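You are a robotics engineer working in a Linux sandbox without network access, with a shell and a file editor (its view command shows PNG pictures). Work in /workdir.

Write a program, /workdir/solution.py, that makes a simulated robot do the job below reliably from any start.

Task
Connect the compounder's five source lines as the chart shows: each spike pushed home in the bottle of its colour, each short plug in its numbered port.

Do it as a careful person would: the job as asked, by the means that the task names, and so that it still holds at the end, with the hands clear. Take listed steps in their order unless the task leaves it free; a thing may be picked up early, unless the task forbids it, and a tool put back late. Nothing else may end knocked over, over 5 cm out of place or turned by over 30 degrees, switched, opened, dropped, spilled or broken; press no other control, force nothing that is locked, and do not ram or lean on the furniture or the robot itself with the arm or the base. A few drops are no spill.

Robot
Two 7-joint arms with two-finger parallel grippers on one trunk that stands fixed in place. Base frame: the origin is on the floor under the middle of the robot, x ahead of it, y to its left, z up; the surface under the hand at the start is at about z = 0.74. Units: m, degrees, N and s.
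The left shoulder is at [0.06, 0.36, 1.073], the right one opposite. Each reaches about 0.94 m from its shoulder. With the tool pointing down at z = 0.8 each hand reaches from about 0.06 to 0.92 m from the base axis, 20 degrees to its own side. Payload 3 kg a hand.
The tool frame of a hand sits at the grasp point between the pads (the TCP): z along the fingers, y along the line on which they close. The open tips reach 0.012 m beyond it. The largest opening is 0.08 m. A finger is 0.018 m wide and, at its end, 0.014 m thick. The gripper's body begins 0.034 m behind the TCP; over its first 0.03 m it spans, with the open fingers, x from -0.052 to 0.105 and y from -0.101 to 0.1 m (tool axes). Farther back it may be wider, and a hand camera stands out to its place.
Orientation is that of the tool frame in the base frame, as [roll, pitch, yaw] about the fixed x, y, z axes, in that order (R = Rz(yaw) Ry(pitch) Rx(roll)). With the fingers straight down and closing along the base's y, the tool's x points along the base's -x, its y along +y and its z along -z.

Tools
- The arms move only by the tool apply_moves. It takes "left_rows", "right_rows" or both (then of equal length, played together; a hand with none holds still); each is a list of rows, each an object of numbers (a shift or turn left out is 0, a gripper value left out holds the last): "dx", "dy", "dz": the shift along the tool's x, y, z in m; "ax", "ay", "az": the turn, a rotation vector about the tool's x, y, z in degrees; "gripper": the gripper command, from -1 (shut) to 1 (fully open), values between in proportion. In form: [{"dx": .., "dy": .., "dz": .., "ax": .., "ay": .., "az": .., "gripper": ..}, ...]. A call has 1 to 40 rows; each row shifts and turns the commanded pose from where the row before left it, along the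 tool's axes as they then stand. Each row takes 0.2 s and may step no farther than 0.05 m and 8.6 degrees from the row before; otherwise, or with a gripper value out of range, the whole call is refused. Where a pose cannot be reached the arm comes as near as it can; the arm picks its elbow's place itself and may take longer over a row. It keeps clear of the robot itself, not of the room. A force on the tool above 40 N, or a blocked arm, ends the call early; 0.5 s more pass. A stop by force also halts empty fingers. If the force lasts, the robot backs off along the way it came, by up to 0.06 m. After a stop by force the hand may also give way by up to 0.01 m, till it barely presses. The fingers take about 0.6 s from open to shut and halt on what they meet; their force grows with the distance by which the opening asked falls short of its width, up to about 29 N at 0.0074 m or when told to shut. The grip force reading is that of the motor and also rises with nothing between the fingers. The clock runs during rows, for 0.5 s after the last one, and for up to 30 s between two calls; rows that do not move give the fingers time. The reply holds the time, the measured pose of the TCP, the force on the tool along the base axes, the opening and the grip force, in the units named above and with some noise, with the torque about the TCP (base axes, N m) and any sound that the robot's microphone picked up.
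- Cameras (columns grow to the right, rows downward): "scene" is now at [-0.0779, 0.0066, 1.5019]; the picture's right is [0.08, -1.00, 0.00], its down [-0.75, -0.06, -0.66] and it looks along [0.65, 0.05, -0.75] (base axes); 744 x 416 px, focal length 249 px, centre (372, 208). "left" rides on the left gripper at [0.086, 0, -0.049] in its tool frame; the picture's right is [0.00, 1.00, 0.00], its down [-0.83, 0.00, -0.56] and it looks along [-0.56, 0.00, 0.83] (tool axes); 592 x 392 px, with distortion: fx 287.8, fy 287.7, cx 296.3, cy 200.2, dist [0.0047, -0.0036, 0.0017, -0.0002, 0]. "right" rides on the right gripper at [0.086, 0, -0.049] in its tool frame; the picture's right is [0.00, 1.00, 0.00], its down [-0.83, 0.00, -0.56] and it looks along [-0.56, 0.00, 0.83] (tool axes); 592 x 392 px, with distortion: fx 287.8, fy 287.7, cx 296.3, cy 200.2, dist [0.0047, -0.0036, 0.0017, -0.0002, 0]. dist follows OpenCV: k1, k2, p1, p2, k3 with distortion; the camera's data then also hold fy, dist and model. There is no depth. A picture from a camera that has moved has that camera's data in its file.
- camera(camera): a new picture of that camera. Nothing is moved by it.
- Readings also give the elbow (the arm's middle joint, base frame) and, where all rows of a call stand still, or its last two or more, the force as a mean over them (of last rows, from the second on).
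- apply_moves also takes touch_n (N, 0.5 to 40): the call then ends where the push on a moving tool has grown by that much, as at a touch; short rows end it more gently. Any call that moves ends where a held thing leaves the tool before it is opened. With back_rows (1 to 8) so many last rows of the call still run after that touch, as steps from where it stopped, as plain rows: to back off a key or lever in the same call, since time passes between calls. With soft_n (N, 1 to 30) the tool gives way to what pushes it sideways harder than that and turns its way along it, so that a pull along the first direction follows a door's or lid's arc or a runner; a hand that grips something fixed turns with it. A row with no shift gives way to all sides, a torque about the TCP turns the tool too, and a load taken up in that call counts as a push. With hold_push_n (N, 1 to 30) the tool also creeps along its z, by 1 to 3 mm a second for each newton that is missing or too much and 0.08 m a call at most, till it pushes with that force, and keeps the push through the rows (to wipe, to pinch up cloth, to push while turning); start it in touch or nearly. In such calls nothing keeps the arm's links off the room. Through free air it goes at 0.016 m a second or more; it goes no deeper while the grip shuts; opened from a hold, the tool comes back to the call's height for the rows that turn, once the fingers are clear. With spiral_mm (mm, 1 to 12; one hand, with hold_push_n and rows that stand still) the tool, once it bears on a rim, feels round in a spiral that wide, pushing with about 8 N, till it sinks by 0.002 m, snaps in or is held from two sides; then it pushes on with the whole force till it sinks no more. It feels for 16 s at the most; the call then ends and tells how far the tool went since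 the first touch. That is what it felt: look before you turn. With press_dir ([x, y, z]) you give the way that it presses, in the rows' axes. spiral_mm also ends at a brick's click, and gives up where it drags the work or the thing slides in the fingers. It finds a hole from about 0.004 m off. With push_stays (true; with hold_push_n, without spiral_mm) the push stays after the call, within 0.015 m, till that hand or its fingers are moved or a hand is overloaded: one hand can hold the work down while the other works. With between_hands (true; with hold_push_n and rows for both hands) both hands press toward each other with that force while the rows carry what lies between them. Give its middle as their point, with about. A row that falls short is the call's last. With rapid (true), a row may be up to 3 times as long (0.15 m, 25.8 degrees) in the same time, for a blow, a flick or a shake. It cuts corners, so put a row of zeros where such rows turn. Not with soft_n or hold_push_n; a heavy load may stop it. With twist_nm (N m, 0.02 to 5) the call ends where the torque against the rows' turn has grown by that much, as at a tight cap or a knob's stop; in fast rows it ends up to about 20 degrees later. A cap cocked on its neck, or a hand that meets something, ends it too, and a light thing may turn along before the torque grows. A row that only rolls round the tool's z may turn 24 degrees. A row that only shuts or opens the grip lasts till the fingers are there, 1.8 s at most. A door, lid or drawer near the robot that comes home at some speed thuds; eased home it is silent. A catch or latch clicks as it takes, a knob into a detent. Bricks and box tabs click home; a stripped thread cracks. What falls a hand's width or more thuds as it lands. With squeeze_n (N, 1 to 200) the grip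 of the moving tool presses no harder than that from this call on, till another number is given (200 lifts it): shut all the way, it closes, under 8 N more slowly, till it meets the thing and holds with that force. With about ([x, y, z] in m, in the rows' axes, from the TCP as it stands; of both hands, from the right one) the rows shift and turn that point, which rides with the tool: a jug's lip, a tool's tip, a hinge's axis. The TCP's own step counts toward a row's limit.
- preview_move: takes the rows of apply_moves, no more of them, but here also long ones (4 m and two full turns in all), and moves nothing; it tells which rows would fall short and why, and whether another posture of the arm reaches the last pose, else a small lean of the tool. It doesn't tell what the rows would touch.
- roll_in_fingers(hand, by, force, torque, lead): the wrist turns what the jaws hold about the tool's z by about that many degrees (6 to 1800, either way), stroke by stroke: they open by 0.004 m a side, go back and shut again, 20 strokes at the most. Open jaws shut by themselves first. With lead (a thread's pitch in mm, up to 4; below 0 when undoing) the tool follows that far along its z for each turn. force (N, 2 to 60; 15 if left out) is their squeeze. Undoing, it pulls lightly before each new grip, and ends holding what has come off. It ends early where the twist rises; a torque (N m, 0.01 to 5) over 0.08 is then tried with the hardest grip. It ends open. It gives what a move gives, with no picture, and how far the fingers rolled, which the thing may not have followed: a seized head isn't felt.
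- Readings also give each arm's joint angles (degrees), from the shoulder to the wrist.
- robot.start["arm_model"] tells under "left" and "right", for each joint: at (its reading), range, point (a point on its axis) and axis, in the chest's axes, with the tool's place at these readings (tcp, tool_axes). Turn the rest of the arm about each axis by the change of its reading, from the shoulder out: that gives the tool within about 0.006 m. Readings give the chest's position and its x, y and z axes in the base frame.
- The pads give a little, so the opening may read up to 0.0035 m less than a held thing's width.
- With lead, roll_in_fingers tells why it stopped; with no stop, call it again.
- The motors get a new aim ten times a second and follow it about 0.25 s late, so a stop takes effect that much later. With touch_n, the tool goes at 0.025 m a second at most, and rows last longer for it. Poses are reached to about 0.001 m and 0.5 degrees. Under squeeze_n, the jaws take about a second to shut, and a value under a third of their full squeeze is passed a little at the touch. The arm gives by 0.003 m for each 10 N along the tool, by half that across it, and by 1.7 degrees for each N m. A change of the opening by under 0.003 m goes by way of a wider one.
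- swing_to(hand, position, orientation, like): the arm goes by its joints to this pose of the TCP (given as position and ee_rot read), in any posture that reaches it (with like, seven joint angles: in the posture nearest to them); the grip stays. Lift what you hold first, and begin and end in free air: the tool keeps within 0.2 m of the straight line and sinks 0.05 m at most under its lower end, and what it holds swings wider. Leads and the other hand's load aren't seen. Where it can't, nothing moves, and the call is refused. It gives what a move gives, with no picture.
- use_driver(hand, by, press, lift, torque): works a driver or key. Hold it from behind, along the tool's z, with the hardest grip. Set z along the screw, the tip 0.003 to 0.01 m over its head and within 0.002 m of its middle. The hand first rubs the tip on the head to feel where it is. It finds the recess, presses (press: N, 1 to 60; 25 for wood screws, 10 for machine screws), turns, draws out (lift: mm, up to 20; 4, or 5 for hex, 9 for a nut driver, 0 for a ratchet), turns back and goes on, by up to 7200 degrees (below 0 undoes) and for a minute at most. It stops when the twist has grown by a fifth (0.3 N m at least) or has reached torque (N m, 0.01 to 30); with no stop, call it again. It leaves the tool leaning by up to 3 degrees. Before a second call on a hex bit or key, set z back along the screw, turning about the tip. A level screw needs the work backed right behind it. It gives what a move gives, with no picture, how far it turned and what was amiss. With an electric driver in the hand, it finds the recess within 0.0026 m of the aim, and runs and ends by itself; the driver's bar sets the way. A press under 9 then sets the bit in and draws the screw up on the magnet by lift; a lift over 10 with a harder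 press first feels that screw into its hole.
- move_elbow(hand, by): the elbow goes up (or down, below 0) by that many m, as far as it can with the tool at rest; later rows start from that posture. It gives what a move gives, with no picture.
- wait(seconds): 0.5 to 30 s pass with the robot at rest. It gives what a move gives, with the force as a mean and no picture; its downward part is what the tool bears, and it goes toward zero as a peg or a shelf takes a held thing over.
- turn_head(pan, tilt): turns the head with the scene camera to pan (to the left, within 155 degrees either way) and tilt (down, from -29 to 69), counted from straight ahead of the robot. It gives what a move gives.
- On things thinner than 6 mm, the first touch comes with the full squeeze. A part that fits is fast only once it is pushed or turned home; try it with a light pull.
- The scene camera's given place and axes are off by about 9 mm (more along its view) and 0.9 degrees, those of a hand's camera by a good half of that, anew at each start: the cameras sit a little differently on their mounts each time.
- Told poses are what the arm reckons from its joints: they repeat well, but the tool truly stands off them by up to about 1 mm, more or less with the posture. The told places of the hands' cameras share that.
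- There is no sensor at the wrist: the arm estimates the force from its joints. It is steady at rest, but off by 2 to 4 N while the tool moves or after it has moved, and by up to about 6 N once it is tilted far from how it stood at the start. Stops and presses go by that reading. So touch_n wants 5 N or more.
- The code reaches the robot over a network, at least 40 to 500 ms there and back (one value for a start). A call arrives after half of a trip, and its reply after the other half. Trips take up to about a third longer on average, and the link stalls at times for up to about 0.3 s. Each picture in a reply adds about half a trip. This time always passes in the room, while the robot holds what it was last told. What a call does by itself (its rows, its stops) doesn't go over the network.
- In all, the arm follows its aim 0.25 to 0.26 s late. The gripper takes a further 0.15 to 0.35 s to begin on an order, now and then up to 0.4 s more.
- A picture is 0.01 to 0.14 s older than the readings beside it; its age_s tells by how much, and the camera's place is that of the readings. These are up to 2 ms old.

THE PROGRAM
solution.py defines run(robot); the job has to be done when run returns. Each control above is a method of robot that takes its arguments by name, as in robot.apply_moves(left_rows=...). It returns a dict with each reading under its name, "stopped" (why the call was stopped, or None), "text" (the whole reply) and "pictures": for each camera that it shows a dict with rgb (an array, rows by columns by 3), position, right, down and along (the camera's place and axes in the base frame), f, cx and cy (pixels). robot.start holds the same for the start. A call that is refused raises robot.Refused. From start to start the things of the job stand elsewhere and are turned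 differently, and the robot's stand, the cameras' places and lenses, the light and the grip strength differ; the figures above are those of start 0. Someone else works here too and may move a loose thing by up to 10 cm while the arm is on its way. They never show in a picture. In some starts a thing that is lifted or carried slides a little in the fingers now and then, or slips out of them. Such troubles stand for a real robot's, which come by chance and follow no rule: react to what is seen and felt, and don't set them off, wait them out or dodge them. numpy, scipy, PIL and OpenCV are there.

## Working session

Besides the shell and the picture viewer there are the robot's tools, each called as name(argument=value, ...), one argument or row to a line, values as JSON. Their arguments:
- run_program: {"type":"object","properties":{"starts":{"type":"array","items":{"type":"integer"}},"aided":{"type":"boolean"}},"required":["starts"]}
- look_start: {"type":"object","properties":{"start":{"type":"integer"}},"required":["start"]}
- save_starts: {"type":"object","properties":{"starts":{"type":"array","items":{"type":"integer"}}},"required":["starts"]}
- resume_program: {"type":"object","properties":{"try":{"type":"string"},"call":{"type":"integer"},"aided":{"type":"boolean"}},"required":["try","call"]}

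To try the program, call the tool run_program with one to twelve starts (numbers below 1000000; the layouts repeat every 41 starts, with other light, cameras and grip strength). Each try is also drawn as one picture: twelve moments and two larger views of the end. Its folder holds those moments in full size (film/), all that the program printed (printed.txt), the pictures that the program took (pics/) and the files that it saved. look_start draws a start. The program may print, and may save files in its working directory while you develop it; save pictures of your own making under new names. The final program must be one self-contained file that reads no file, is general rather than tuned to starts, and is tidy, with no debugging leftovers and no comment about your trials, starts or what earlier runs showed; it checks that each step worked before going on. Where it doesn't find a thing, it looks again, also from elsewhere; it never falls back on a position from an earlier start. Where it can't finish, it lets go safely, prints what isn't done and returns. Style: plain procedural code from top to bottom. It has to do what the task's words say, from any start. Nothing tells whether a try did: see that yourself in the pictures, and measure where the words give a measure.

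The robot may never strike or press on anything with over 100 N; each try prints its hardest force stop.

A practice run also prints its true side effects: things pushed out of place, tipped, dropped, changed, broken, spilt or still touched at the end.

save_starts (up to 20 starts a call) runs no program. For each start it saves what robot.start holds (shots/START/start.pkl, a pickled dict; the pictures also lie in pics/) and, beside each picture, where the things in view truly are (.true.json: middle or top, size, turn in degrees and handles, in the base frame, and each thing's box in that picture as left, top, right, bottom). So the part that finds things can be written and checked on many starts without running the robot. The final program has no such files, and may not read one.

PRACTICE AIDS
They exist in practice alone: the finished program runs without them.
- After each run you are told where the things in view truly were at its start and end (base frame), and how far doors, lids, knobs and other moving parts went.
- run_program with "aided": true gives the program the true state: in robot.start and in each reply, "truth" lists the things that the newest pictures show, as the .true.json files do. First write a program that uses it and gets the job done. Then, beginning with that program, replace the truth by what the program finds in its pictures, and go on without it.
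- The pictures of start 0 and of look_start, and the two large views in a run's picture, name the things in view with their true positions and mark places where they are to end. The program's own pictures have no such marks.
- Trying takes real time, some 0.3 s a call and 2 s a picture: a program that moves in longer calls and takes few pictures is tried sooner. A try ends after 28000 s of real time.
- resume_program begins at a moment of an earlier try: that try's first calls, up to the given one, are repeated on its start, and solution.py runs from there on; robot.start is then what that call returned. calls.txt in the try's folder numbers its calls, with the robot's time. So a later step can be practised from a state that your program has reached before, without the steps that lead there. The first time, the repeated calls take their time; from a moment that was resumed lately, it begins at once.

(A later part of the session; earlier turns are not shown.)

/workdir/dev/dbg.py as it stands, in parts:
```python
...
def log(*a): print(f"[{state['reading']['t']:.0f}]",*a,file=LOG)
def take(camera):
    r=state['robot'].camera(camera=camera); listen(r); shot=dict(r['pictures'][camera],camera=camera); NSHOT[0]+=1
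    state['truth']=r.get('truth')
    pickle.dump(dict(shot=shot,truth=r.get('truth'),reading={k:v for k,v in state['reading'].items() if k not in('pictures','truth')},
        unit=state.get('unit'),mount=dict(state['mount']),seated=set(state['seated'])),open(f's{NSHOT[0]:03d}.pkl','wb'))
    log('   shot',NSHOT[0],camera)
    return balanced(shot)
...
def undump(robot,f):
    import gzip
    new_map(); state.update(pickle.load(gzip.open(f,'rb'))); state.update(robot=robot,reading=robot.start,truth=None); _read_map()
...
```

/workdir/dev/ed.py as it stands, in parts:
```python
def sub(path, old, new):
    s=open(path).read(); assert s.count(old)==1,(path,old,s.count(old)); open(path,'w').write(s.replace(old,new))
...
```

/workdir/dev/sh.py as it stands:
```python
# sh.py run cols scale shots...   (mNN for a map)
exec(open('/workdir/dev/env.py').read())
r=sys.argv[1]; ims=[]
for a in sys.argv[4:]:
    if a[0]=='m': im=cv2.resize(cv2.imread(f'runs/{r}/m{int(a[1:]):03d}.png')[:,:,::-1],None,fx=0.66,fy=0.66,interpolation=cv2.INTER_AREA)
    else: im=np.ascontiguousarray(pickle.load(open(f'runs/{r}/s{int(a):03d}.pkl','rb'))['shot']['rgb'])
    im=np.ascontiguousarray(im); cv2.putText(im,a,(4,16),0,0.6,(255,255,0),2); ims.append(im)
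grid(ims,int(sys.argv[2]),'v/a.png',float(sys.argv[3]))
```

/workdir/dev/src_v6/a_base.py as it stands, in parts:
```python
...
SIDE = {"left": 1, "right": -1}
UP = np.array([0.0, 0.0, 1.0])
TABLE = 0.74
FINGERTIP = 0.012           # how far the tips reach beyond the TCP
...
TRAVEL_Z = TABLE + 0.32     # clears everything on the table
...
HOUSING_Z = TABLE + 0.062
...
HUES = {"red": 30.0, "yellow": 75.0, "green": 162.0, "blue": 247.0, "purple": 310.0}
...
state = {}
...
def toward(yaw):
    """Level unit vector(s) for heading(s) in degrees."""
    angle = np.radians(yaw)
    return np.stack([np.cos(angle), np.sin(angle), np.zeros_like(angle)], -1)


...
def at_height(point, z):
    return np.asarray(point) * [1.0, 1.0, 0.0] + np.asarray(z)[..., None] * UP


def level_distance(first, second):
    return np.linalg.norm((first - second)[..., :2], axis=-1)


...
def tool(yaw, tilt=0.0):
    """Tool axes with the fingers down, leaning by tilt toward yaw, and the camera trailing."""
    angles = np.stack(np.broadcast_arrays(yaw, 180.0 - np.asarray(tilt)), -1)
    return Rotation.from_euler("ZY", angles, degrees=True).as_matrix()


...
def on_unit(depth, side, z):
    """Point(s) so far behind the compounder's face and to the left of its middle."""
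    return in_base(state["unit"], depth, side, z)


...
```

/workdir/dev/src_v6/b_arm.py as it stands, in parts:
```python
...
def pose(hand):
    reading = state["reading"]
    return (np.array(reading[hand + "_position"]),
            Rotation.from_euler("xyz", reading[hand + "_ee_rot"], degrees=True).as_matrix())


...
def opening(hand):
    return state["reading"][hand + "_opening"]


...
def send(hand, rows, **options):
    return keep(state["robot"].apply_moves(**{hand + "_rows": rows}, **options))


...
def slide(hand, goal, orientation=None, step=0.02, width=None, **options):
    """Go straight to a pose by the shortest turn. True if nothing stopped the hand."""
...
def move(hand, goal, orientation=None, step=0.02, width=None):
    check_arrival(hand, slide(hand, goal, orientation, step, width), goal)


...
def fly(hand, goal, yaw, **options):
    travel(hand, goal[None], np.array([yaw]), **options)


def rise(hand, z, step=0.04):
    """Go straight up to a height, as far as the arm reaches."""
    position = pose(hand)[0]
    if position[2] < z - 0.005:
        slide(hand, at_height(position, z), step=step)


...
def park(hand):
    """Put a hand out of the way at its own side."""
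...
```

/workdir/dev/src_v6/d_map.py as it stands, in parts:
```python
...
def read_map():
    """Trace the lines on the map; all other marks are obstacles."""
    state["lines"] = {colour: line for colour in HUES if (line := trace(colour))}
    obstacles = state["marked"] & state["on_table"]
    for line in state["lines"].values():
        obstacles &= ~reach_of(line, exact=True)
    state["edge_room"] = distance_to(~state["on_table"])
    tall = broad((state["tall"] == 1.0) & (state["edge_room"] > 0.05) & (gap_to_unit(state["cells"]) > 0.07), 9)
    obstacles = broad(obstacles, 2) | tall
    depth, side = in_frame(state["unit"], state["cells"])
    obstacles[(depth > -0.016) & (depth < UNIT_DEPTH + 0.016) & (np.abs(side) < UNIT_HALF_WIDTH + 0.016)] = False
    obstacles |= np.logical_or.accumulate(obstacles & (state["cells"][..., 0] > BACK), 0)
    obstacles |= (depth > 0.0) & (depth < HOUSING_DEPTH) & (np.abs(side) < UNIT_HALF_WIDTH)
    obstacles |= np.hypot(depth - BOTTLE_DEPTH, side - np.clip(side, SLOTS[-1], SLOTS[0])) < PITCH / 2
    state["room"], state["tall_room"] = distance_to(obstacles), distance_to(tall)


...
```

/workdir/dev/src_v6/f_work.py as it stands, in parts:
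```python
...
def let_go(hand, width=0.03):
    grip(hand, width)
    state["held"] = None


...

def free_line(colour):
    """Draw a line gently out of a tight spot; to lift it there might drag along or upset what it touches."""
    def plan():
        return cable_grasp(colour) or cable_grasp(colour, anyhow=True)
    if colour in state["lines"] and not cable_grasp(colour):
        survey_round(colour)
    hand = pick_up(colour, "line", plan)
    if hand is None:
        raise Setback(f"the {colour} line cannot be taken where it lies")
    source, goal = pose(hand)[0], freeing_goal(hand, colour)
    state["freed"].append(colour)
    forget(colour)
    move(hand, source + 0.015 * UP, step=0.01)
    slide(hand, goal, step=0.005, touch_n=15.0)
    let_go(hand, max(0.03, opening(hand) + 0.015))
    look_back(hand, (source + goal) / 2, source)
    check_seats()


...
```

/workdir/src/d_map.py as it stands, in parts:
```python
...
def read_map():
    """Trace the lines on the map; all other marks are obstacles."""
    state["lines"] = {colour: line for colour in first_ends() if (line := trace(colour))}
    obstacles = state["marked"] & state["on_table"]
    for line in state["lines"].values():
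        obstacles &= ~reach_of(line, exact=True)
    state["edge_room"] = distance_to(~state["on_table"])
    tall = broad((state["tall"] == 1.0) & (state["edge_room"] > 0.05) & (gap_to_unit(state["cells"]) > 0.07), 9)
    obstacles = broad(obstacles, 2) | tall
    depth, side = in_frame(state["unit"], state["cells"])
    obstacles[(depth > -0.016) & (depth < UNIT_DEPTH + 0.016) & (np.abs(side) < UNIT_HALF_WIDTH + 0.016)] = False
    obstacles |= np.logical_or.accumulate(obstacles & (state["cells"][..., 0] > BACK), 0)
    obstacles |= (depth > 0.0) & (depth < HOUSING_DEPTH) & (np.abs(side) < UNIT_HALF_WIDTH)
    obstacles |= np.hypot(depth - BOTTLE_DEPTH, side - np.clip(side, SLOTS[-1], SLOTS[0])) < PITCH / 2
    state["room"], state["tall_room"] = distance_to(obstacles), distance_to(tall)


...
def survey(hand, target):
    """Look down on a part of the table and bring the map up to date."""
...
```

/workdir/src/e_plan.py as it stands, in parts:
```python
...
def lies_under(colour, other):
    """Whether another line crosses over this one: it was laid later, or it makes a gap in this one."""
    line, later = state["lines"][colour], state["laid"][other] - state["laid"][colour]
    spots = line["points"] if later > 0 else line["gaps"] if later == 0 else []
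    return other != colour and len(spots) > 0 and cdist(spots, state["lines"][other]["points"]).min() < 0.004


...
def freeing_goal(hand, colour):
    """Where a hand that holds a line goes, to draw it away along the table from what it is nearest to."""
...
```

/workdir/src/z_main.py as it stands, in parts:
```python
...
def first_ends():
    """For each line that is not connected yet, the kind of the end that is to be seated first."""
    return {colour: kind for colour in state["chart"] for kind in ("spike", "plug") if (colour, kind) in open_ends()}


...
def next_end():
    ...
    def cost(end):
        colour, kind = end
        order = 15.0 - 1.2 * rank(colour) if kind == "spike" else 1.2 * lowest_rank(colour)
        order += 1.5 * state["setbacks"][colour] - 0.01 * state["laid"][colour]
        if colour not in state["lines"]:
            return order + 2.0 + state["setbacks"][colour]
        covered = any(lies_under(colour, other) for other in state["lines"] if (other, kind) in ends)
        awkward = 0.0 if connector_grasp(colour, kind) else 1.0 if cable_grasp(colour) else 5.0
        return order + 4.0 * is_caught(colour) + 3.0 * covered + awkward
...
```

View /workdir/v/a.png

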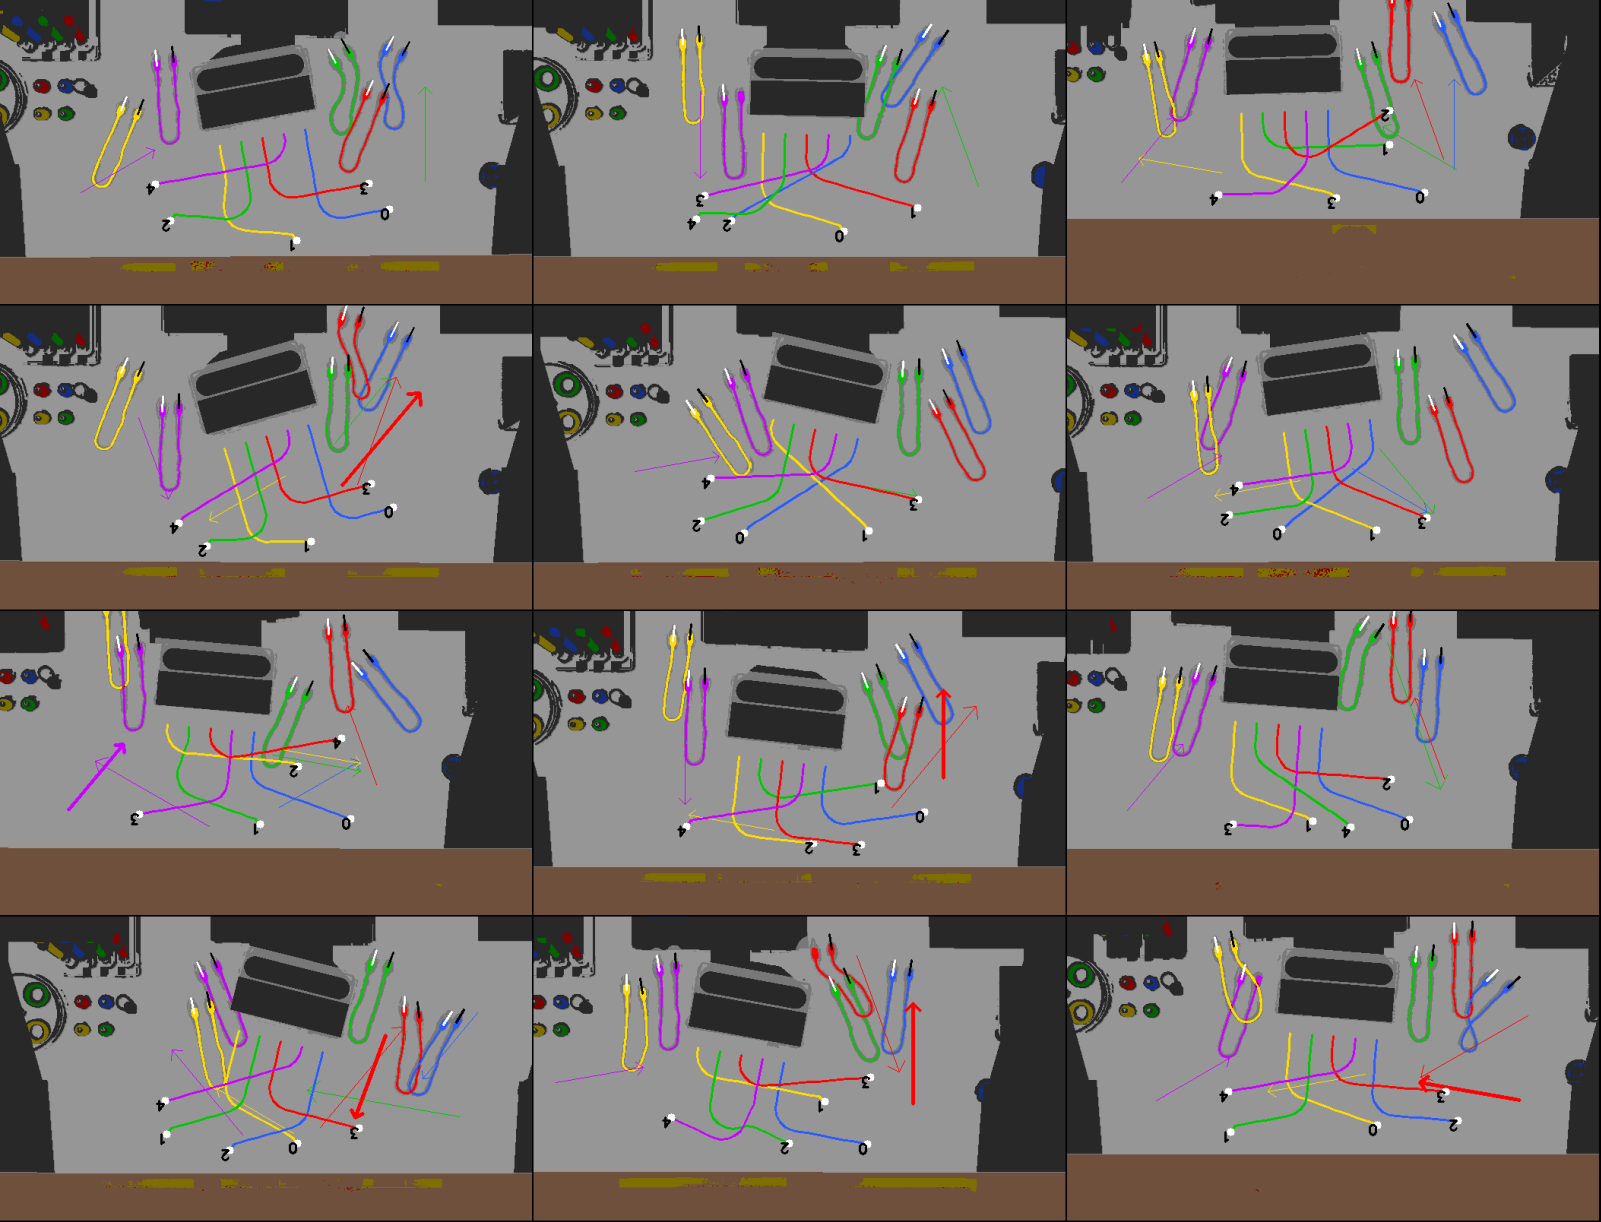

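```bash
cd /workdir; cat > /tmp/p4.py <<'E'
exec(open('/workdir/dev/ed.py').read())
Z='/workdir/src/z_main.py'; D='/workdir/src/d_map.py'
sub(D,'for colour in first_ends() if (line','for colour in HUES if (line')
sub(Z,'''        covered = any(lies_under(colour, other) for other in state["lines"] if (other, kind) in ends)''','''        covered = any(lies_under(colour, other) > lies_under(other, colour)
                      for other in state["lines"] if (other, kind) in ends)''')
E
python /tmp/p4.py; python dev/t4.py; grep -v shot runs/042_start26/log.txt | cut -c1-260; tail -n +44 runs/042_start26/calls.txt | head -14; ls runs/042_start26; python dev/sh.py 042_start26 2 1.3 7 14 15 16 m16 32
```

```text
0  | b5 r L | y1 l L | g2 p r R | r3 r L | p4 p l R 1.3s
1  | y1 l L | r3 r L | b5 r R | p4 p l R | g2 p r R 1.2s
2  | b5 p r L | y1 p l L | g2 p r BAD | r3 p r L | p4 p l R 2.0s
4  | away r | b5 r L | y1 p r L | g2 p r R | r3 p r L | p4 p r R 1.9s
5  | b5 r R | y1 l L | g2 p l R | r3 r L | p4 p l R 1.2s
6  | b5 p l R | y1 p r L | g2 p l R | r3 r L | p4 p l R 1.8s
9  | b5 p r L | g2 p l R | away p | y1 p l L | p4 p l R | r3 p r L 2.3s
10  | b5 r L | away r | g2 r BAD | y1 p r L | r3 p r L | p4 p r R 1.5s
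16  | b5 r L | y1 l L | r3 p r L | p4 p l R | g2 p l R 1.4s
17  | away r | b5 p r R | y1 p l L | g2 p l R | r3 p l L | p4 p l R 2.1s
18  | b5 r L | y1 l L | away r | g2 r R | r3 p r L | p4 p l R 1.5s
19  | away r | b5 r R | y1 p l L | g2 p r R | r3 p r L | p4 p l R 1.9s
[8]    elbow right [-14.  -3. -30. 118.  -2.  66. -14.] 1
[41]    elbow left [ 13.  -6. -56. 118.  -5.  66. -11.] 1
[81]    elbow right [-23.  40.  56.  97. -37.  63. -91.] 2
[88]    grasp right [ 0.7127 -0.1072] 150 0.022 
[99]    closed 0.0029 0.7545
[99] held [ 0.712  -0.1069  0.7545] [1.1, -1.5, 0.6] 0.0029 ([0.642, 0.13, 0.771], -83.0, 0) ([0.778, -0.099, 0.747], -123.0, 90) ([0.753, -0.132, 0.747], -122.0, 90)
[105] round [ 0.6345 -0.1362  0.7602] [0.9, 0.0, 0.4] 0.0029 ([0.642, 0.13, 0.771], -83.0, 0) ([0.778, -0.099, 0.747], -123.0, 90) ([0.675, -0.161, 0.75], -120.0, 86)
[108] pull [ 0.6357 -0.1487  0.7601] [0.3, -1.9, -0.5] 0.0029 ([0.642, 0.13, 0.771], -83.0, 0) ([0.778, -0.099, 0.747], -123.0, 90) ([0.677, -0.172, 0.75], -118.0, 86)
[112] pull [ 0.6373 -0.1605  0.7598] [0.8, -0.7, 0.5] 0.0029 ([0.642, 0.13, 0.771], -83.0, 0) ([0.778, -0.099, 0.747], -123.0, 90) ([0.679, -0.183, 0.75], -117.0, 87)
[116] pull [ 0.6372 -0.1687  0.7603] [0.4, 6.7, -0.3] 0.0029 ([0.642, 0.13, 0.771], -83.0, 0) ([0.778, -0.099, 0.747], -123.0, 90) ([0.68, -0.19, 0.751], -114.0, 87)
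[119] pull [ 0.6382 -0.179   0.7599] [-1.7, 11.0, -1.2] 0.0031 ([0.642, 0.13, 0.771], -83.0, 0) ([0.778, -0.099, 0.747], -123.0, 90) ([0.68, -0.202, 0.75], -118.0, 87)
[123] pull [ 0.6387 -0.1852  0.7602] [-3.3, 18.8, 0.1] 0.0031 ([0.643, 0.13, 0.771], -83.0, 0) ([0.778, -0.099, 0.747], -123.0, 90) ([0.68, -0.208, 0.749], -119.0, 85)
[126] pull [ 0.6409 -0.1976  0.7605] [-2.2, 19.0, -0.3] 0.0031 ([0.647, 0.128, 0.771], -81.0, 0) ([0.778, -0.099, 0.747], -123.0, 90) ([0.682, -0.221, 0.75], -119.0, 85)
[130] pull [ 0.6425 -0.2093  0.7607] [-1.5, 20.9, -2.3] 0.0031 ([0.651, 0.127, 0.771], -80.0, 0) ([0.778, -0.1, 0.747], -123.0, 90) ([0.684, -0.231, 0.75], -117.0, 85)
[134] pull [ 0.6444 -0.2198  0.7607] [-1.3, 22.1, -1.5] 0.0031 ([0.654, 0.125, 0.771], -78.0, 0) ([0.778, -0.1, 0.747], -123.0, 90) ([0.686, -0.243, 0.751], -118.0, 87)
[137] pull [ 0.6456 -0.2302  0.7607] [0.0, 23.2, -1.6] 0.0031 ([0.656, 0.122, 0.771], -77.0, 0) ([0.778, -0.1, 0.747], -124.0, 90) ([0.687, -0.253, 0.75], -118.0, 85)
[141] pull [ 0.6475 -0.2419  0.7608] [-1.3, 24.9, -0.5] 0.0031 ([0.659, 0.117, 0.771], -76.0, 0) ([0.78, -0.102, 0.747], -124.0, 90) ([0.69, -0.263, 0.751], -114.0, 87)
[144] pull [ 0.6488 -0.2549  0.7607] [1.0, 24.2, -0.4] 0.0029 ([0.661, 0.111, 0.771], -74.0, 0) ([0.781, -0.103, 0.747], -123.0, 90) ([0.692, -0.275, 0.751], -114.0, 87)
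[148] pull [ 0.6503 -0.2657  0.7607] [0.6, 25.7, -2.5] 0.0029 ([0.663, 0.106, 0.771], -73.0, 0) ([0.782, -0.105, 0.747], -122.0, 90) ([0.693, -0.286, 0.751], -113.0, 87)
[152] pull [ 0.6517 -0.2781  0.7611] [1.0, 26.4, -1.0] 0.0029 None ([0.785, -0.107, 0.747], -121.0, 90) ([0.696, -0.296, 0.751], -110.0, 87)
[155] pull [ 0.6539 -0.2892  0.7605] [0.9, 26.7, -0.2] 0.0029 None ([0.787, -0.109, 0.747], -120.0, 90) ([0.698, -0.308, 0.751], -110.0, 88)
[166] end [ 0.6574 -0.09    1.0537] [1.7, -1.8, 1.4] 0.0799 None ([0.787, -0.109, 0.747], -120.0, 90) ([0.697, -0.302, 0.747], -115.0, 87)
44 88.1 s camera
45 90.8 s apply_moves
46 92.1 s apply_moves
47 94.2 s apply_moves
48 96.2 s apply_moves
49 97.2 s apply_moves
50 98.7 s apply_moves
51 99.2 s camera
52 100.5 s apply_moves
53 104.8 s apply_moves
54 105.2 s camera
55 107.0 s apply_moves
56 108.3 s apply_moves
57 108.8 s camera
calls.txt
d0098held.pkz
film
film.png
log.txt
m007.png
m008.png
m014.png
m015.png
m016.png
m033.png
pics
printed.txt
s001.pkl
s002.pkl
s003.pkl
s004.pkl
s005.pkl
s006.pkl
s007.pkl
s008.pkl
s009.pkl
s010.pkl
s011.pkl
s012.pkl
s013.pkl
s014.pkl
s015.pkl
s016.pkl
s017.pkl
s018.pkl
s019.pkl
s020.pkl
s021.pkl
s022.pkl
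s023.pkl
s024.pkl
s025.pkl
s026.pkl
s027.pkl
s028.pkl
s029.pkl
s030.pkl
s031.pkl
s032.pkl
s033.pkl
s034.pkl
solution.py
```

View /workdir/v/a.png

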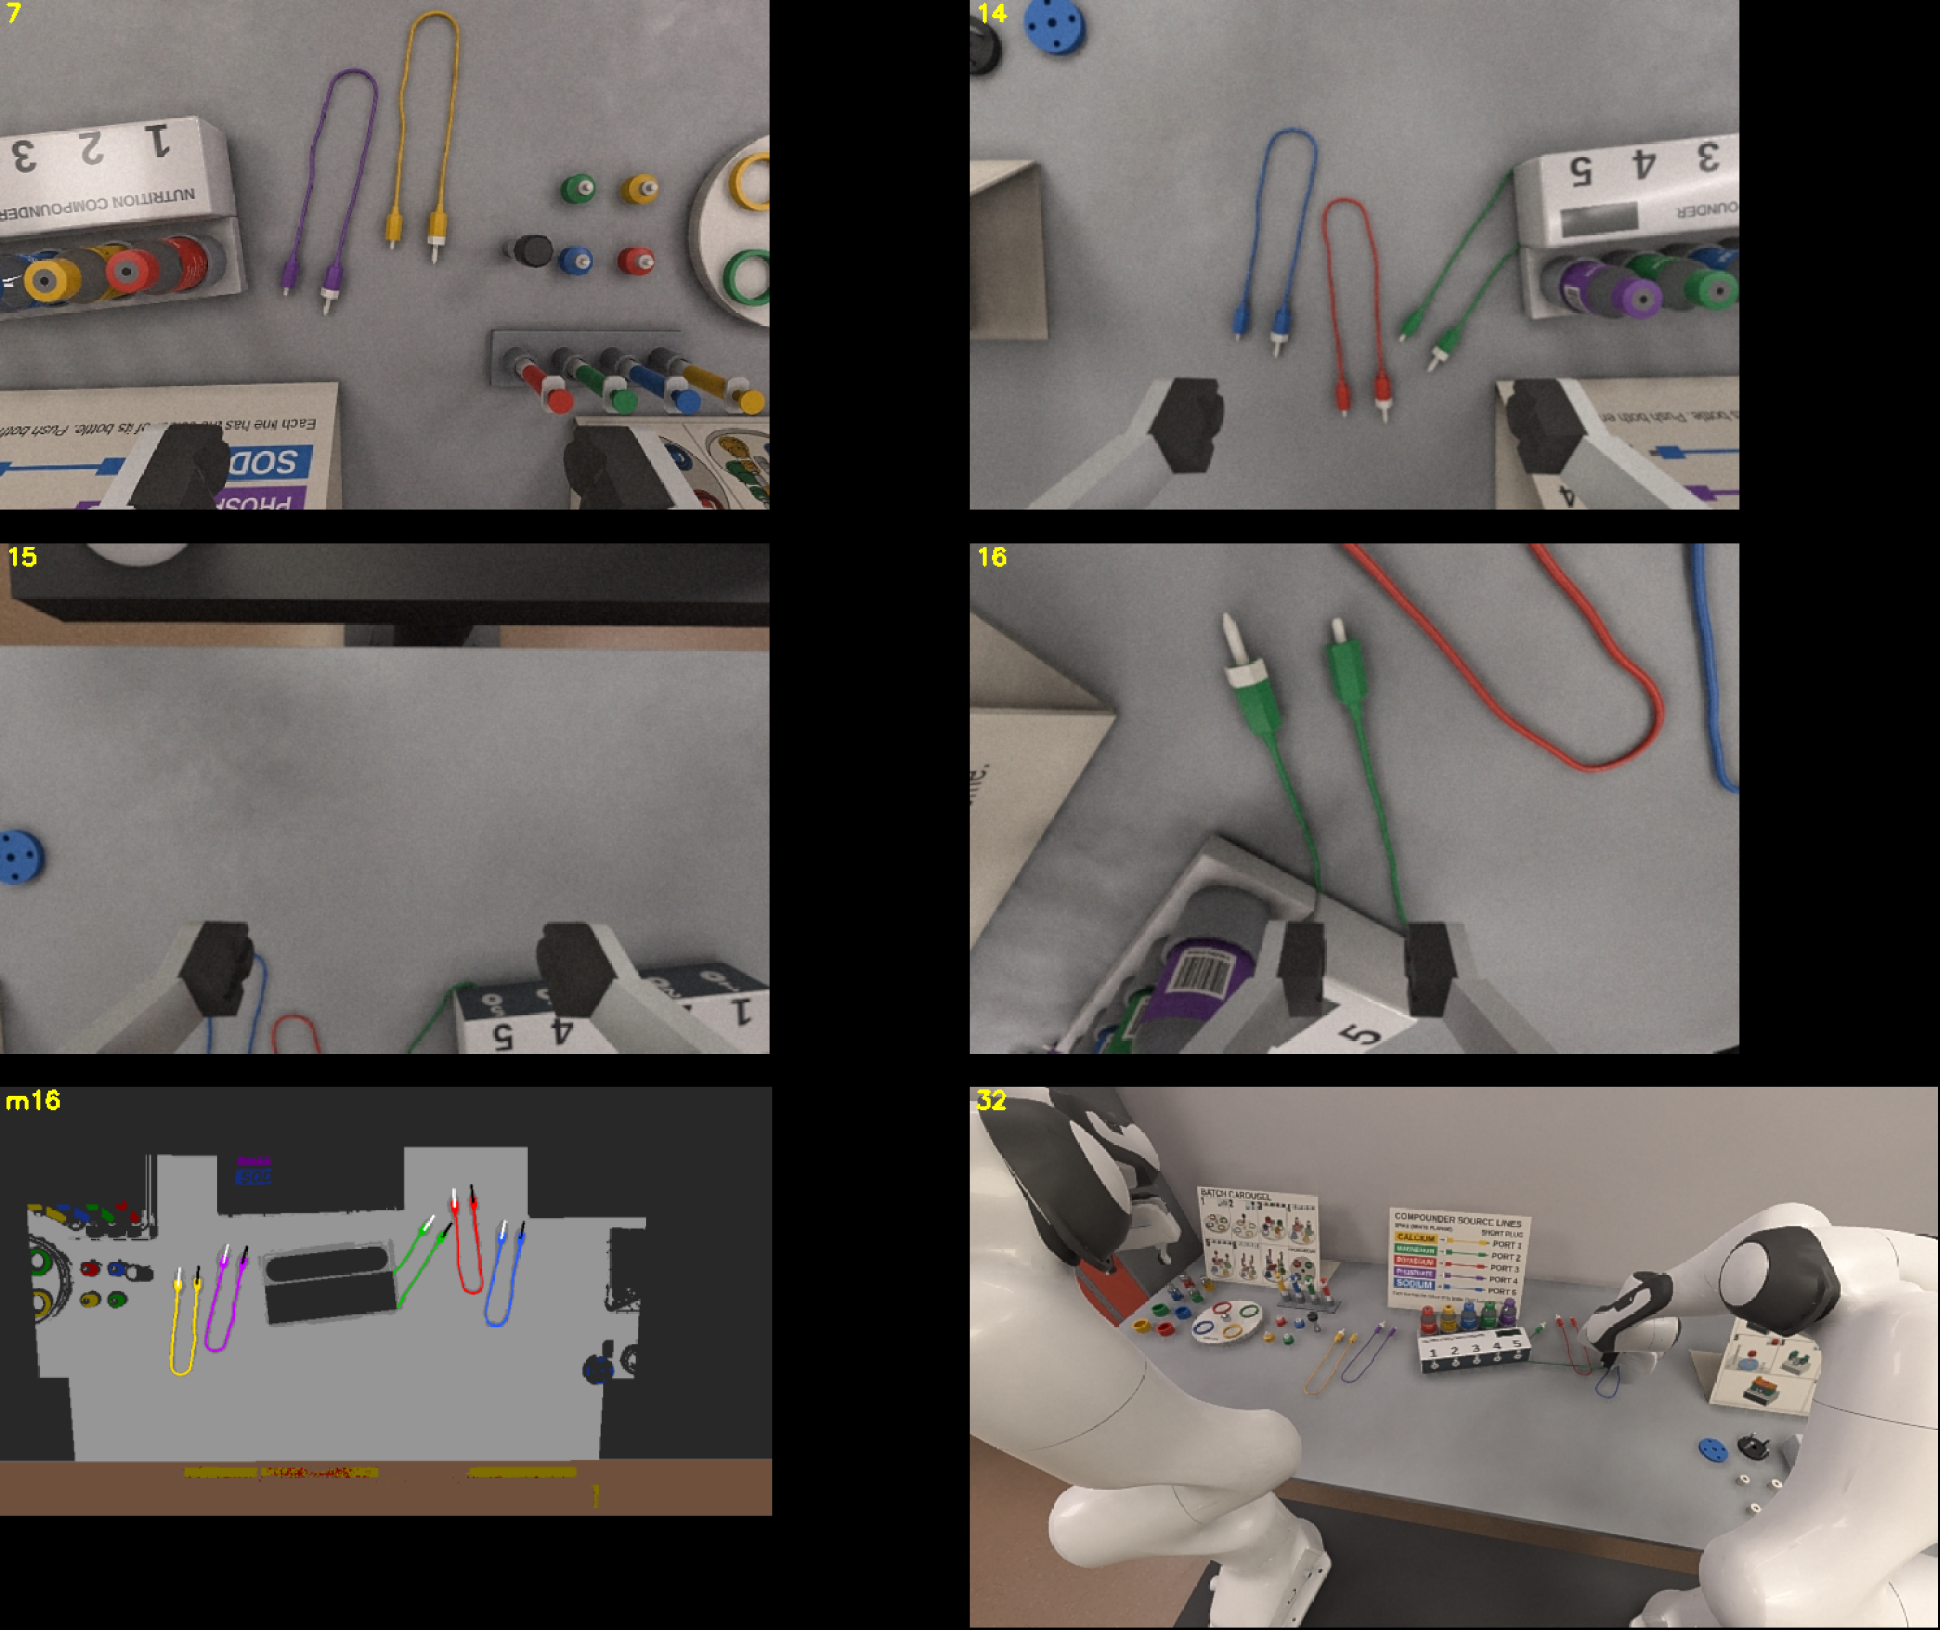

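```bash
cd /workdir; cat > /tmp/p5.py <<'E'
exec(open('/workdir/dev/ed.py').read())
F='/workdir/src/f_work.py'
sub(F,'''def free_line(colour):''','''def hold_unit_down(hand):
    """Press a hand's shut fingers on its own end of the housing; the push stays till the hand moves again."""
    spot, yaw = on_unit(0.03, 0.115 * SIDE[hand], HOUSING_Z + FINGERTIP), state["unit"][2]
    fly(hand, at_height(spot, TRAVEL_Z), yaw, width=0.0)
    move(hand, spot + 0.015 * UP, tool(yaw), step=0.03)
    slide(hand, spot - 0.005 * UP, step=0.003, touch_n=8.0)
    send(hand, [{}] * 6, hold_push_n=25.0, push_stays=True)


def free_line(colour):''')
E
python /tmp/p5.py
cat > dev/e27.py <<'E'
def tell(tag,hand):
    take('scene'); T={t['name']:t for t in state['truth']}
    g=lambda n:(T[n]['centre'],T[n].get('yaw')) if n in T else None
    log(tag,pose(hand)[0],state['reading'][hand+'_force'],state['reading']['left_force'],opening(hand),g('nutrition compounder'),g('green line spike'),g('green line plug'))
def run(robot):
    undump(robot,'/workdir/runs/042_start26/d0098held.pkz'); colour='green'; hand='right'
    source, goal = pose(hand)[0], freeing_goal(hand, colour)
    move(hand, source + 0.015 * UP, step=0.01)
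    slide(hand, goal, step=0.005, touch_n=15.0); tell('gentle',hand)
    hold_unit_down('left'); tell('held',hand)
    out=goal-pose(hand)[0]; out/=np.linalg.norm(out)
    for i in range(10):
        ok=slide(hand,pose(hand)[0]+0.02*out,step=0.004); tell('pull',hand)
        if not ok: break
    let_go(hand); rise('left',TRAVEL_Z); survey(hand,on_unit(0.0,-0.22,TABLE)); tell('end',hand)
E
sh dev/build.sh dev/e27.py
```

```text
(no output)
```

resume_program(
  try="042_start26",
  call=50,
  aided=true,
)

```text
start 26: the program ran to its end; ended at 138 s after 19 calls; force stops 2, the hardest at 40 N; side effects: none; picture: runs/043_start26/film.png
truly, at the start (base frame, m): red source line middle [0.704, -0.196, 0.743]; red line spike middle [0.831, -0.162, 0.747], turned -85.0 degrees; red line plug middle [0.833, -0.206, 0.746], turned -85.0 degrees; yellow source line middle [0.519, 0.471, 0.743]; yellow line spike middle [0.65, 0.481, 0.747], turned -95.0 degrees; yellow line plug middle [0.643, 0.438, 0.746], turned -95.0 degrees; blue source line middle [0.628, -0.273, 0.743]; blue line spike middle [0.759, -0.275, 0.747], turned -101.0 degrees; blue line plug middle [0.748, -0.318, 0.746], turned -101.0 degrees; green source line middle [0.657, -0.047, 0.743]; green line spike middle [0.778, -0.099, 0.747], turned -123.0 degrees; green line plug middle [0.751, -0.135, 0.746], turned -123.0 degrees; purple source line middle [0.573, 0.381, 0.743]; purple line spike middle [0.704, 0.374, 0.747], turned -103.0 degrees; purple line plug middle [0.691, 0.331, 0.746], turned -103.0 degrees; potassium bottle middle [0.672, 0.249, 0.814], turned -83.0 degrees
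truly, at the end (base frame, m): red source line middle [0.705, -0.196, 0.743]; red line spike middle [0.831, -0.162, 0.747], turned -85.0 degrees; red line plug middle [0.833, -0.206, 0.746], turned -85.0 degrees; yellow source line middle [0.519, 0.471, 0.743]; yellow line spike middle [0.65, 0.481, 0.747], turned -95.0 degrees; yellow line plug middle [0.643, 0.438, 0.746], turned -95.0 degrees; blue source line middle [0.628, -0.273, 0.743]; blue line spike middle [0.759, -0.275, 0.747], turned -101.0 degrees; green source line middle [0.651, -0.069, 0.743]; green line spike middle [0.778, -0.1, 0.747], turned -123.0 degrees; green line plug middle [0.698, -0.211, 0.747], turned -128.0 degrees; purple source line middle [0.573, 0.381, 0.743]; purple line spike middle [0.704, 0.374, 0.747], turned -103.0 degrees; purple line plug middle [0.691, 0.331, 0.746], turned -103.0 degrees; phosphate bottle middle [0.704, 0.023, 0.815], turned -82.0 degrees; magnesium bottle middle [0.696, 0.079, 0.814], turned -82.0 degrees
```

```bash
cd /workdir; grep -v shot runs/043_start26/log.txt | cut -c1-260; ls runs/043_start26/s*; n=$(ls runs/043_start26/s*.pkl | wc -l); python dev/sh.py 043_start26 2 1.3 2 $((n-2)) $((n-1))
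```

```text
[99]    freeing_goal -> [ 0.6142 -0.2839  0.784 ]
[105] gentle [ 0.6715 -0.1661  0.7728] [2.2, -0.4, -1.6] [-0.7, 0.8, 0.7] 0.0029 None ([0.778, -0.099, 0.747], -123.0) ([0.713, -0.19, 0.762], -120.0)
[114]    ! row 7 (left hand): the force on the tool passed its limit at 40 N (the readings are from a [] [ 0.6715 -0.1661  0.7726] [1.2, -1.1, -0.2]
[116] held [ 0.671  -0.1662  0.7731] [2.1, -1.6, -0.4] [-8.9, 2.2, 24.3] 0.0029 None ([0.778, -0.099, 0.747], -123.0) ([0.712, -0.191, 0.762], -120.0)
[119] pull [ 0.6583 -0.1746  0.773 ] [-5.7, 16.5, -2.2] [-8.6, 1.8, 24.1] 0.0031 None ([0.778, -0.099, 0.747], -123.0) ([0.699, -0.198, 0.762], -119.0)
[121]    ! row 6 (left hand): the force on the tool passed its limit at 40 N (the readings are from a [] [ 0.6524 -0.1826  0.7733] [0.4, -0.1, 1.3]
[121] pull [ 0.6524 -0.1826  0.7733] [0.4, -0.1, 1.3] [-0.6, -0.5, -0.3] 0.0029 None ([0.778, -0.1, 0.747], -123.0) ([0.694, -0.206, 0.762], -120.0)
[136] end [ 0.6083 -0.0966  1.0536] [2.1, -1.8, 0.6] [0.0, 0.2, 0.5] 0.0797 None ([0.778, -0.1, 0.747], -123.0) ([0.698, -0.211, 0.747], -128.0)
runs/043_start26/s001.pkl
runs/043_start26/s002.pkl
runs/043_start26/s003.pkl
runs/043_start26/s004.pkl
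runs/043_start26/s005.pkl
runs/043_start26/s006.pkl
runs/043_start26/solution.py
```

View /workdir/v/a.png

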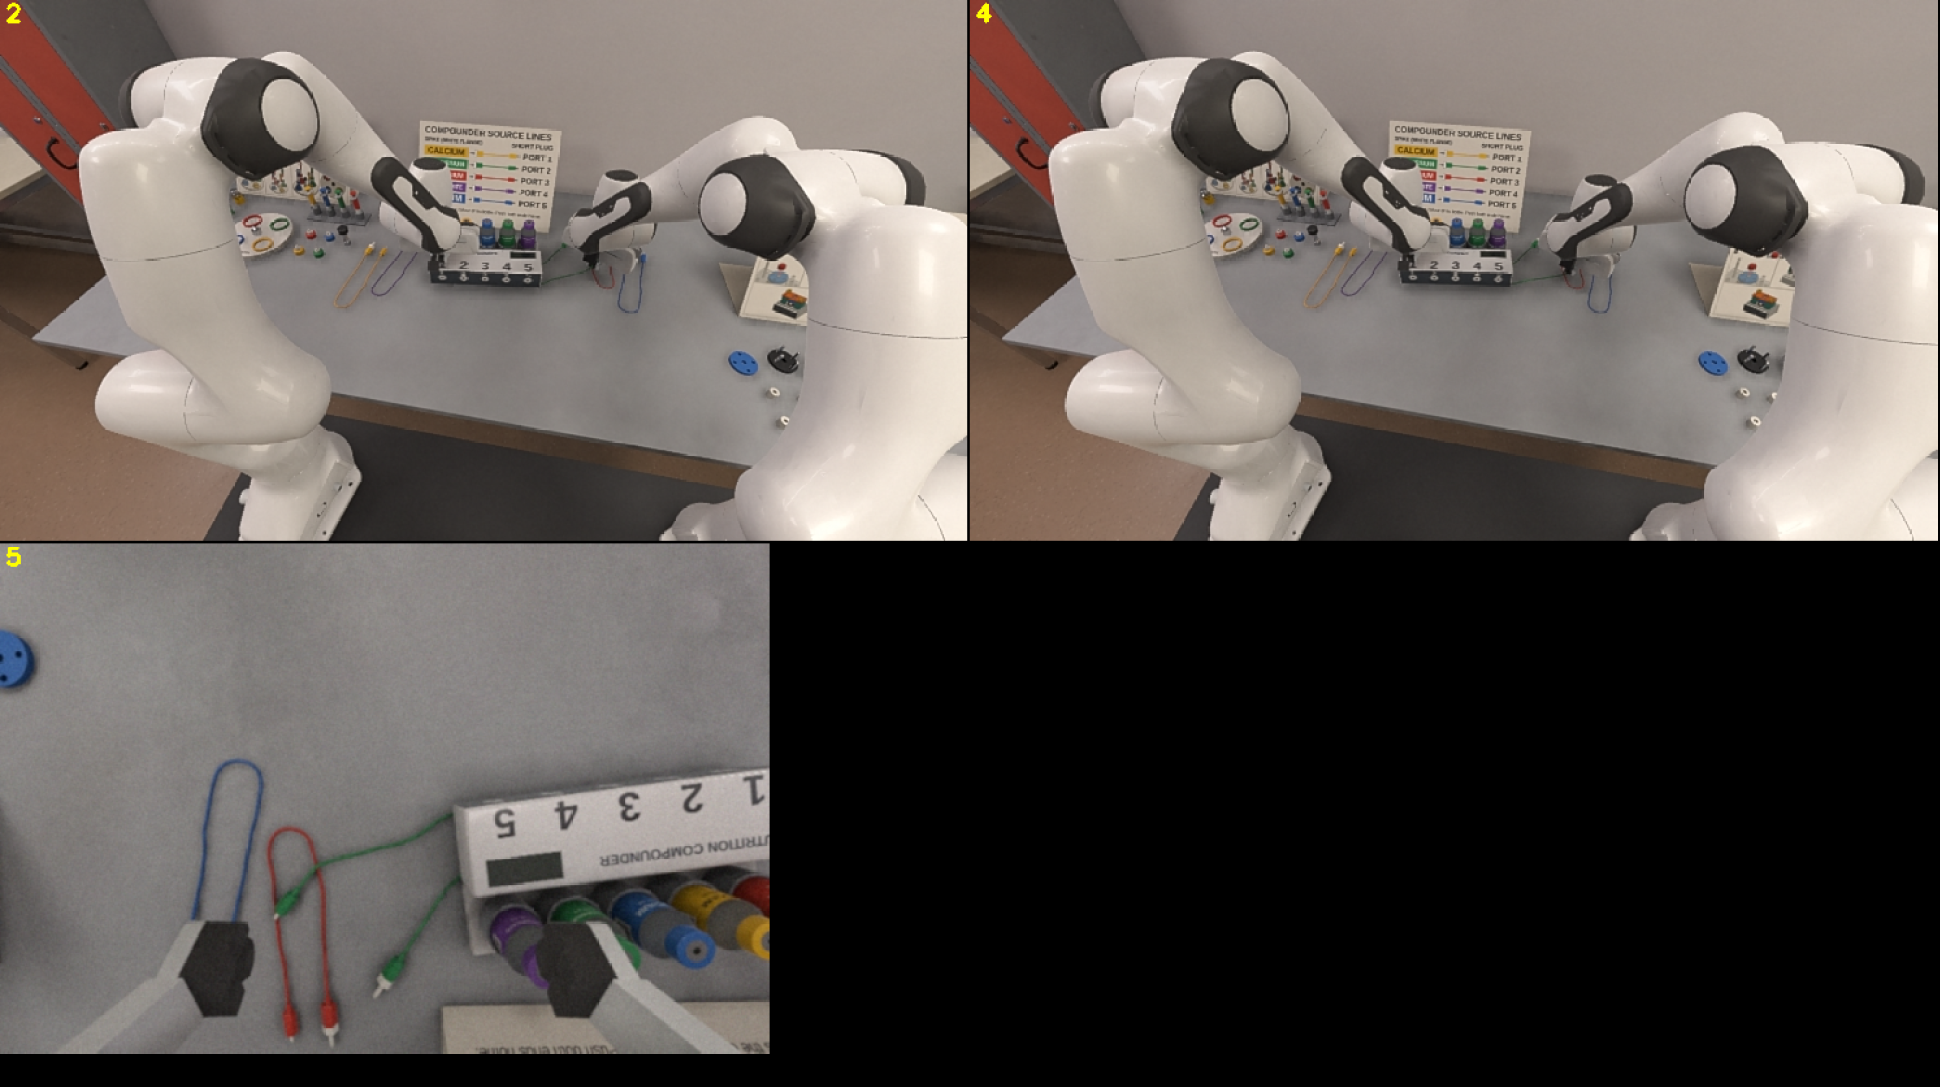

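```bash
cd /workdir; cat > /tmp/p5.py <<'E'
exec(open('/workdir/dev/ed.py').read())
F='/workdir/src/f_work.py'
sub(F,'''    move(hand, spot + 0.015 * UP, tool(yaw), step=0.03)
    slide(hand, spot - 0.005 * UP, step=0.003, touch_n=8.0)
    send(hand, [{}] * 6, hold_push_n=25.0, push_stays=True)''','''    move(hand, spot + 0.02 * UP, tool(yaw), step=0.03)
    move(hand, spot + 0.005 * UP, step=0.005)
    send(hand, [{}] * 12, hold_push_n=14.0, push_stays=True)''')
sub(F,"on_unit(0.03, 0.115 * SIDE[hand],","on_unit(0.03, 0.125 * SIDE[hand],")
E
python /tmp/p5.py
cat > dev/e27.py <<'E'
def tell(tag,hand):
    take('scene'); T={t['name']:t for t in state['truth']}
    g=lambda n:(T[n]['centre'],T[n].get('yaw')) if n in T else None
    log(tag,pose(hand)[0],state['reading'][hand+'_force'],pose('left')[0],state['reading']['left_force'],opening(hand),g('phosphate bottle'),g('green line spike'))
def run(robot):
    undump(robot,'/workdir/runs/042_start26/d0098held.pkz'); colour='green'; hand='right'
    source = pose(hand)[0]
    move(hand, source + 0.01 * UP, step=0.01)
    out=toward(state['unit'][2]-90); e=on_unit(0.005,-0.15,source[2]+0.01); r=level_distance(source,e)
    slide(hand,e+(r-0.01)*out,step=0.01); tell('round',hand)
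    hold_unit_down('left'); tell('held',hand)
    for i in range(14):
        ok=slide(hand,pose(hand)[0]+0.012*out,step=0.003); tell('pull',hand)
        if not ok: break
    rise('left',TRAVEL_Z); park('left')
    for a in (-110,-130,-150,-170,-190,-210):
        r=level_distance(pose(hand)[0],e)
        slide(hand,e+(r-0.015)*toward(state['unit'][2]+a),step=0.012)
        slide(hand,pose(hand)[0]+0.12*toward(state['unit'][2]+a),step=0.004,touch_n=14.0); tell(f'peel {a} {level_distance(pose(hand)[0],e):.3f}',hand)
    let_go(hand); survey(hand,on_unit(-0.05,-0.15,TABLE)); tell('end',hand)
E
sh dev/build.sh dev/e27.py
```

```text
(no output)
```

resume_program(
  try="042_start26",
  call=50,
  aided=true,
)

```text
start 26: the program crashed; ended at 197 s after 59 calls; force stops 1, the hardest at 40 N; side effects: sl unit was pushed out of place; picture: runs/044_start26/film.png
truly, at the start (base frame, m): red source line middle [0.704, -0.196, 0.743]; red line spike middle [0.831, -0.162, 0.747], turned -85.0 degrees; red line plug middle [0.833, -0.206, 0.746], turned -85.0 degrees; yellow source line middle [0.519, 0.471, 0.743]; yellow line spike middle [0.65, 0.481, 0.747], turned -95.0 degrees; yellow line plug middle [0.643, 0.438, 0.746], turned -95.0 degrees; blue source line middle [0.628, -0.273, 0.743]; blue line spike middle [0.759, -0.275, 0.747], turned -101.0 degrees; blue line plug middle [0.748, -0.318, 0.746], turned -101.0 degrees; green source line middle [0.657, -0.047, 0.743]; green line spike middle [0.778, -0.099, 0.747], turned -123.0 degrees; green line plug middle [0.751, -0.135, 0.746], turned -123.0 degrees; purple source line middle [0.573, 0.381, 0.743]; purple line spike middle [0.704, 0.374, 0.747], turned -103.0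 degrees; purple line plug middle [0.691, 0.331, 0.746], turned -103.0 degrees; potassium bottle middle [0.672, 0.249, 0.814], turned -83.0 degrees
truly, at the end (base frame, m): red source line middle [0.69, -0.255, 0.743]; red line spike middle [0.805, -0.195, 0.747], turned -67.0 degrees; yellow source line middle [0.519, 0.471, 0.743]; yellow line spike middle [0.65, 0.481, 0.747], turned -95.0 degrees; yellow line plug middle [0.643, 0.438, 0.746], turned -95.0 degrees; blue source line middle [0.628, -0.326, 0.743]; blue line spike middle [0.754, -0.275, 0.747], turned -69.0 degrees; green source line middle [0.386, -0.251, 0.743]; green line spike middle [0.598, -0.292, 0.751], turned -111.0 degrees; green line plug middle [0.253, -0.331, 0.747], turned -150.0 degrees; purple source line middle [0.573, 0.381, 0.743]; purple line spike middle [0.704, 0.374, 0.747], turned -103.0 degrees; pump roller middle [0.303, -0.538, 0.75], turned 90.0 degrees; pump roller middle [0.365, -0.538, 0.75], turned 90.0 degrees; phosphate bottle middle [0.548, -0.235, 0.815], turned -89.0 degrees; nutrition compounder middle [0.532, -0.113, 0.771], turned -104.0 degrees
Traceback (most recent call last):
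  File "solution.py", line 1851, in run
    let_go(hand); survey(hand,on_unit(-0.05,-0.15,TABLE)); tell('end',hand)
                  ~~~~~~^^^^^^^^^^^^^^^^^^^^^^^^^^^^^^^^^
  File "solution.py", line 900, in survey
    absorb(hand, look_at(hand, target, 0.4, 0.0, tilts[usable.argmax()], width=0.08))
                 ~~~~~~~^^^^^^^^^^^^^^^^^^^^^^^^^^^^^^^^^^^^^^^^^^^^^^^^^^^^^^^^^^^^
  File "solution.py", line 557, in look_at
    fly(hand, target - tool(yaw, tilt) @ (distance * along + offset), yaw, tilt=tilt, width=width)
    ~~~^^^^^^^^^^^^^^^^^^^^^^^^^^^^^^^^^^^^^^^^^^^^^^^^^^^^^^^^^^^^^^^^^^^^^^^^^^^^^^^^^^^^^^^^^^^
  File "solution.py", line 331, in fly
    travel(hand, goal[None], np.array([yaw]), **options)
    ~~~~~~^^^^^^^^^^^^^^^^^^^^^^^^^^^^^^^^^^^^^^^^^^^^^^
  File "solution.py", line 327, in travel
    check_arrival(hand, follow(hand, np.stack([x, y, z], 1), orientations, width), path[-1])
    ~~~~~~~~~~~~~^^^^^^^^^^^^^^^^^^^^^^^^^^^^^^^^^^^^^^^^^^^^^^^^^^^^^^^^^^^^^^^^^^^^^^^^^^^
  File "solution.py", line 298, in check_arrival
    raise Setback(f"the {hand} hand fell short of its goal")
<run_path>.Setback: the right hand fell short of its goal
```

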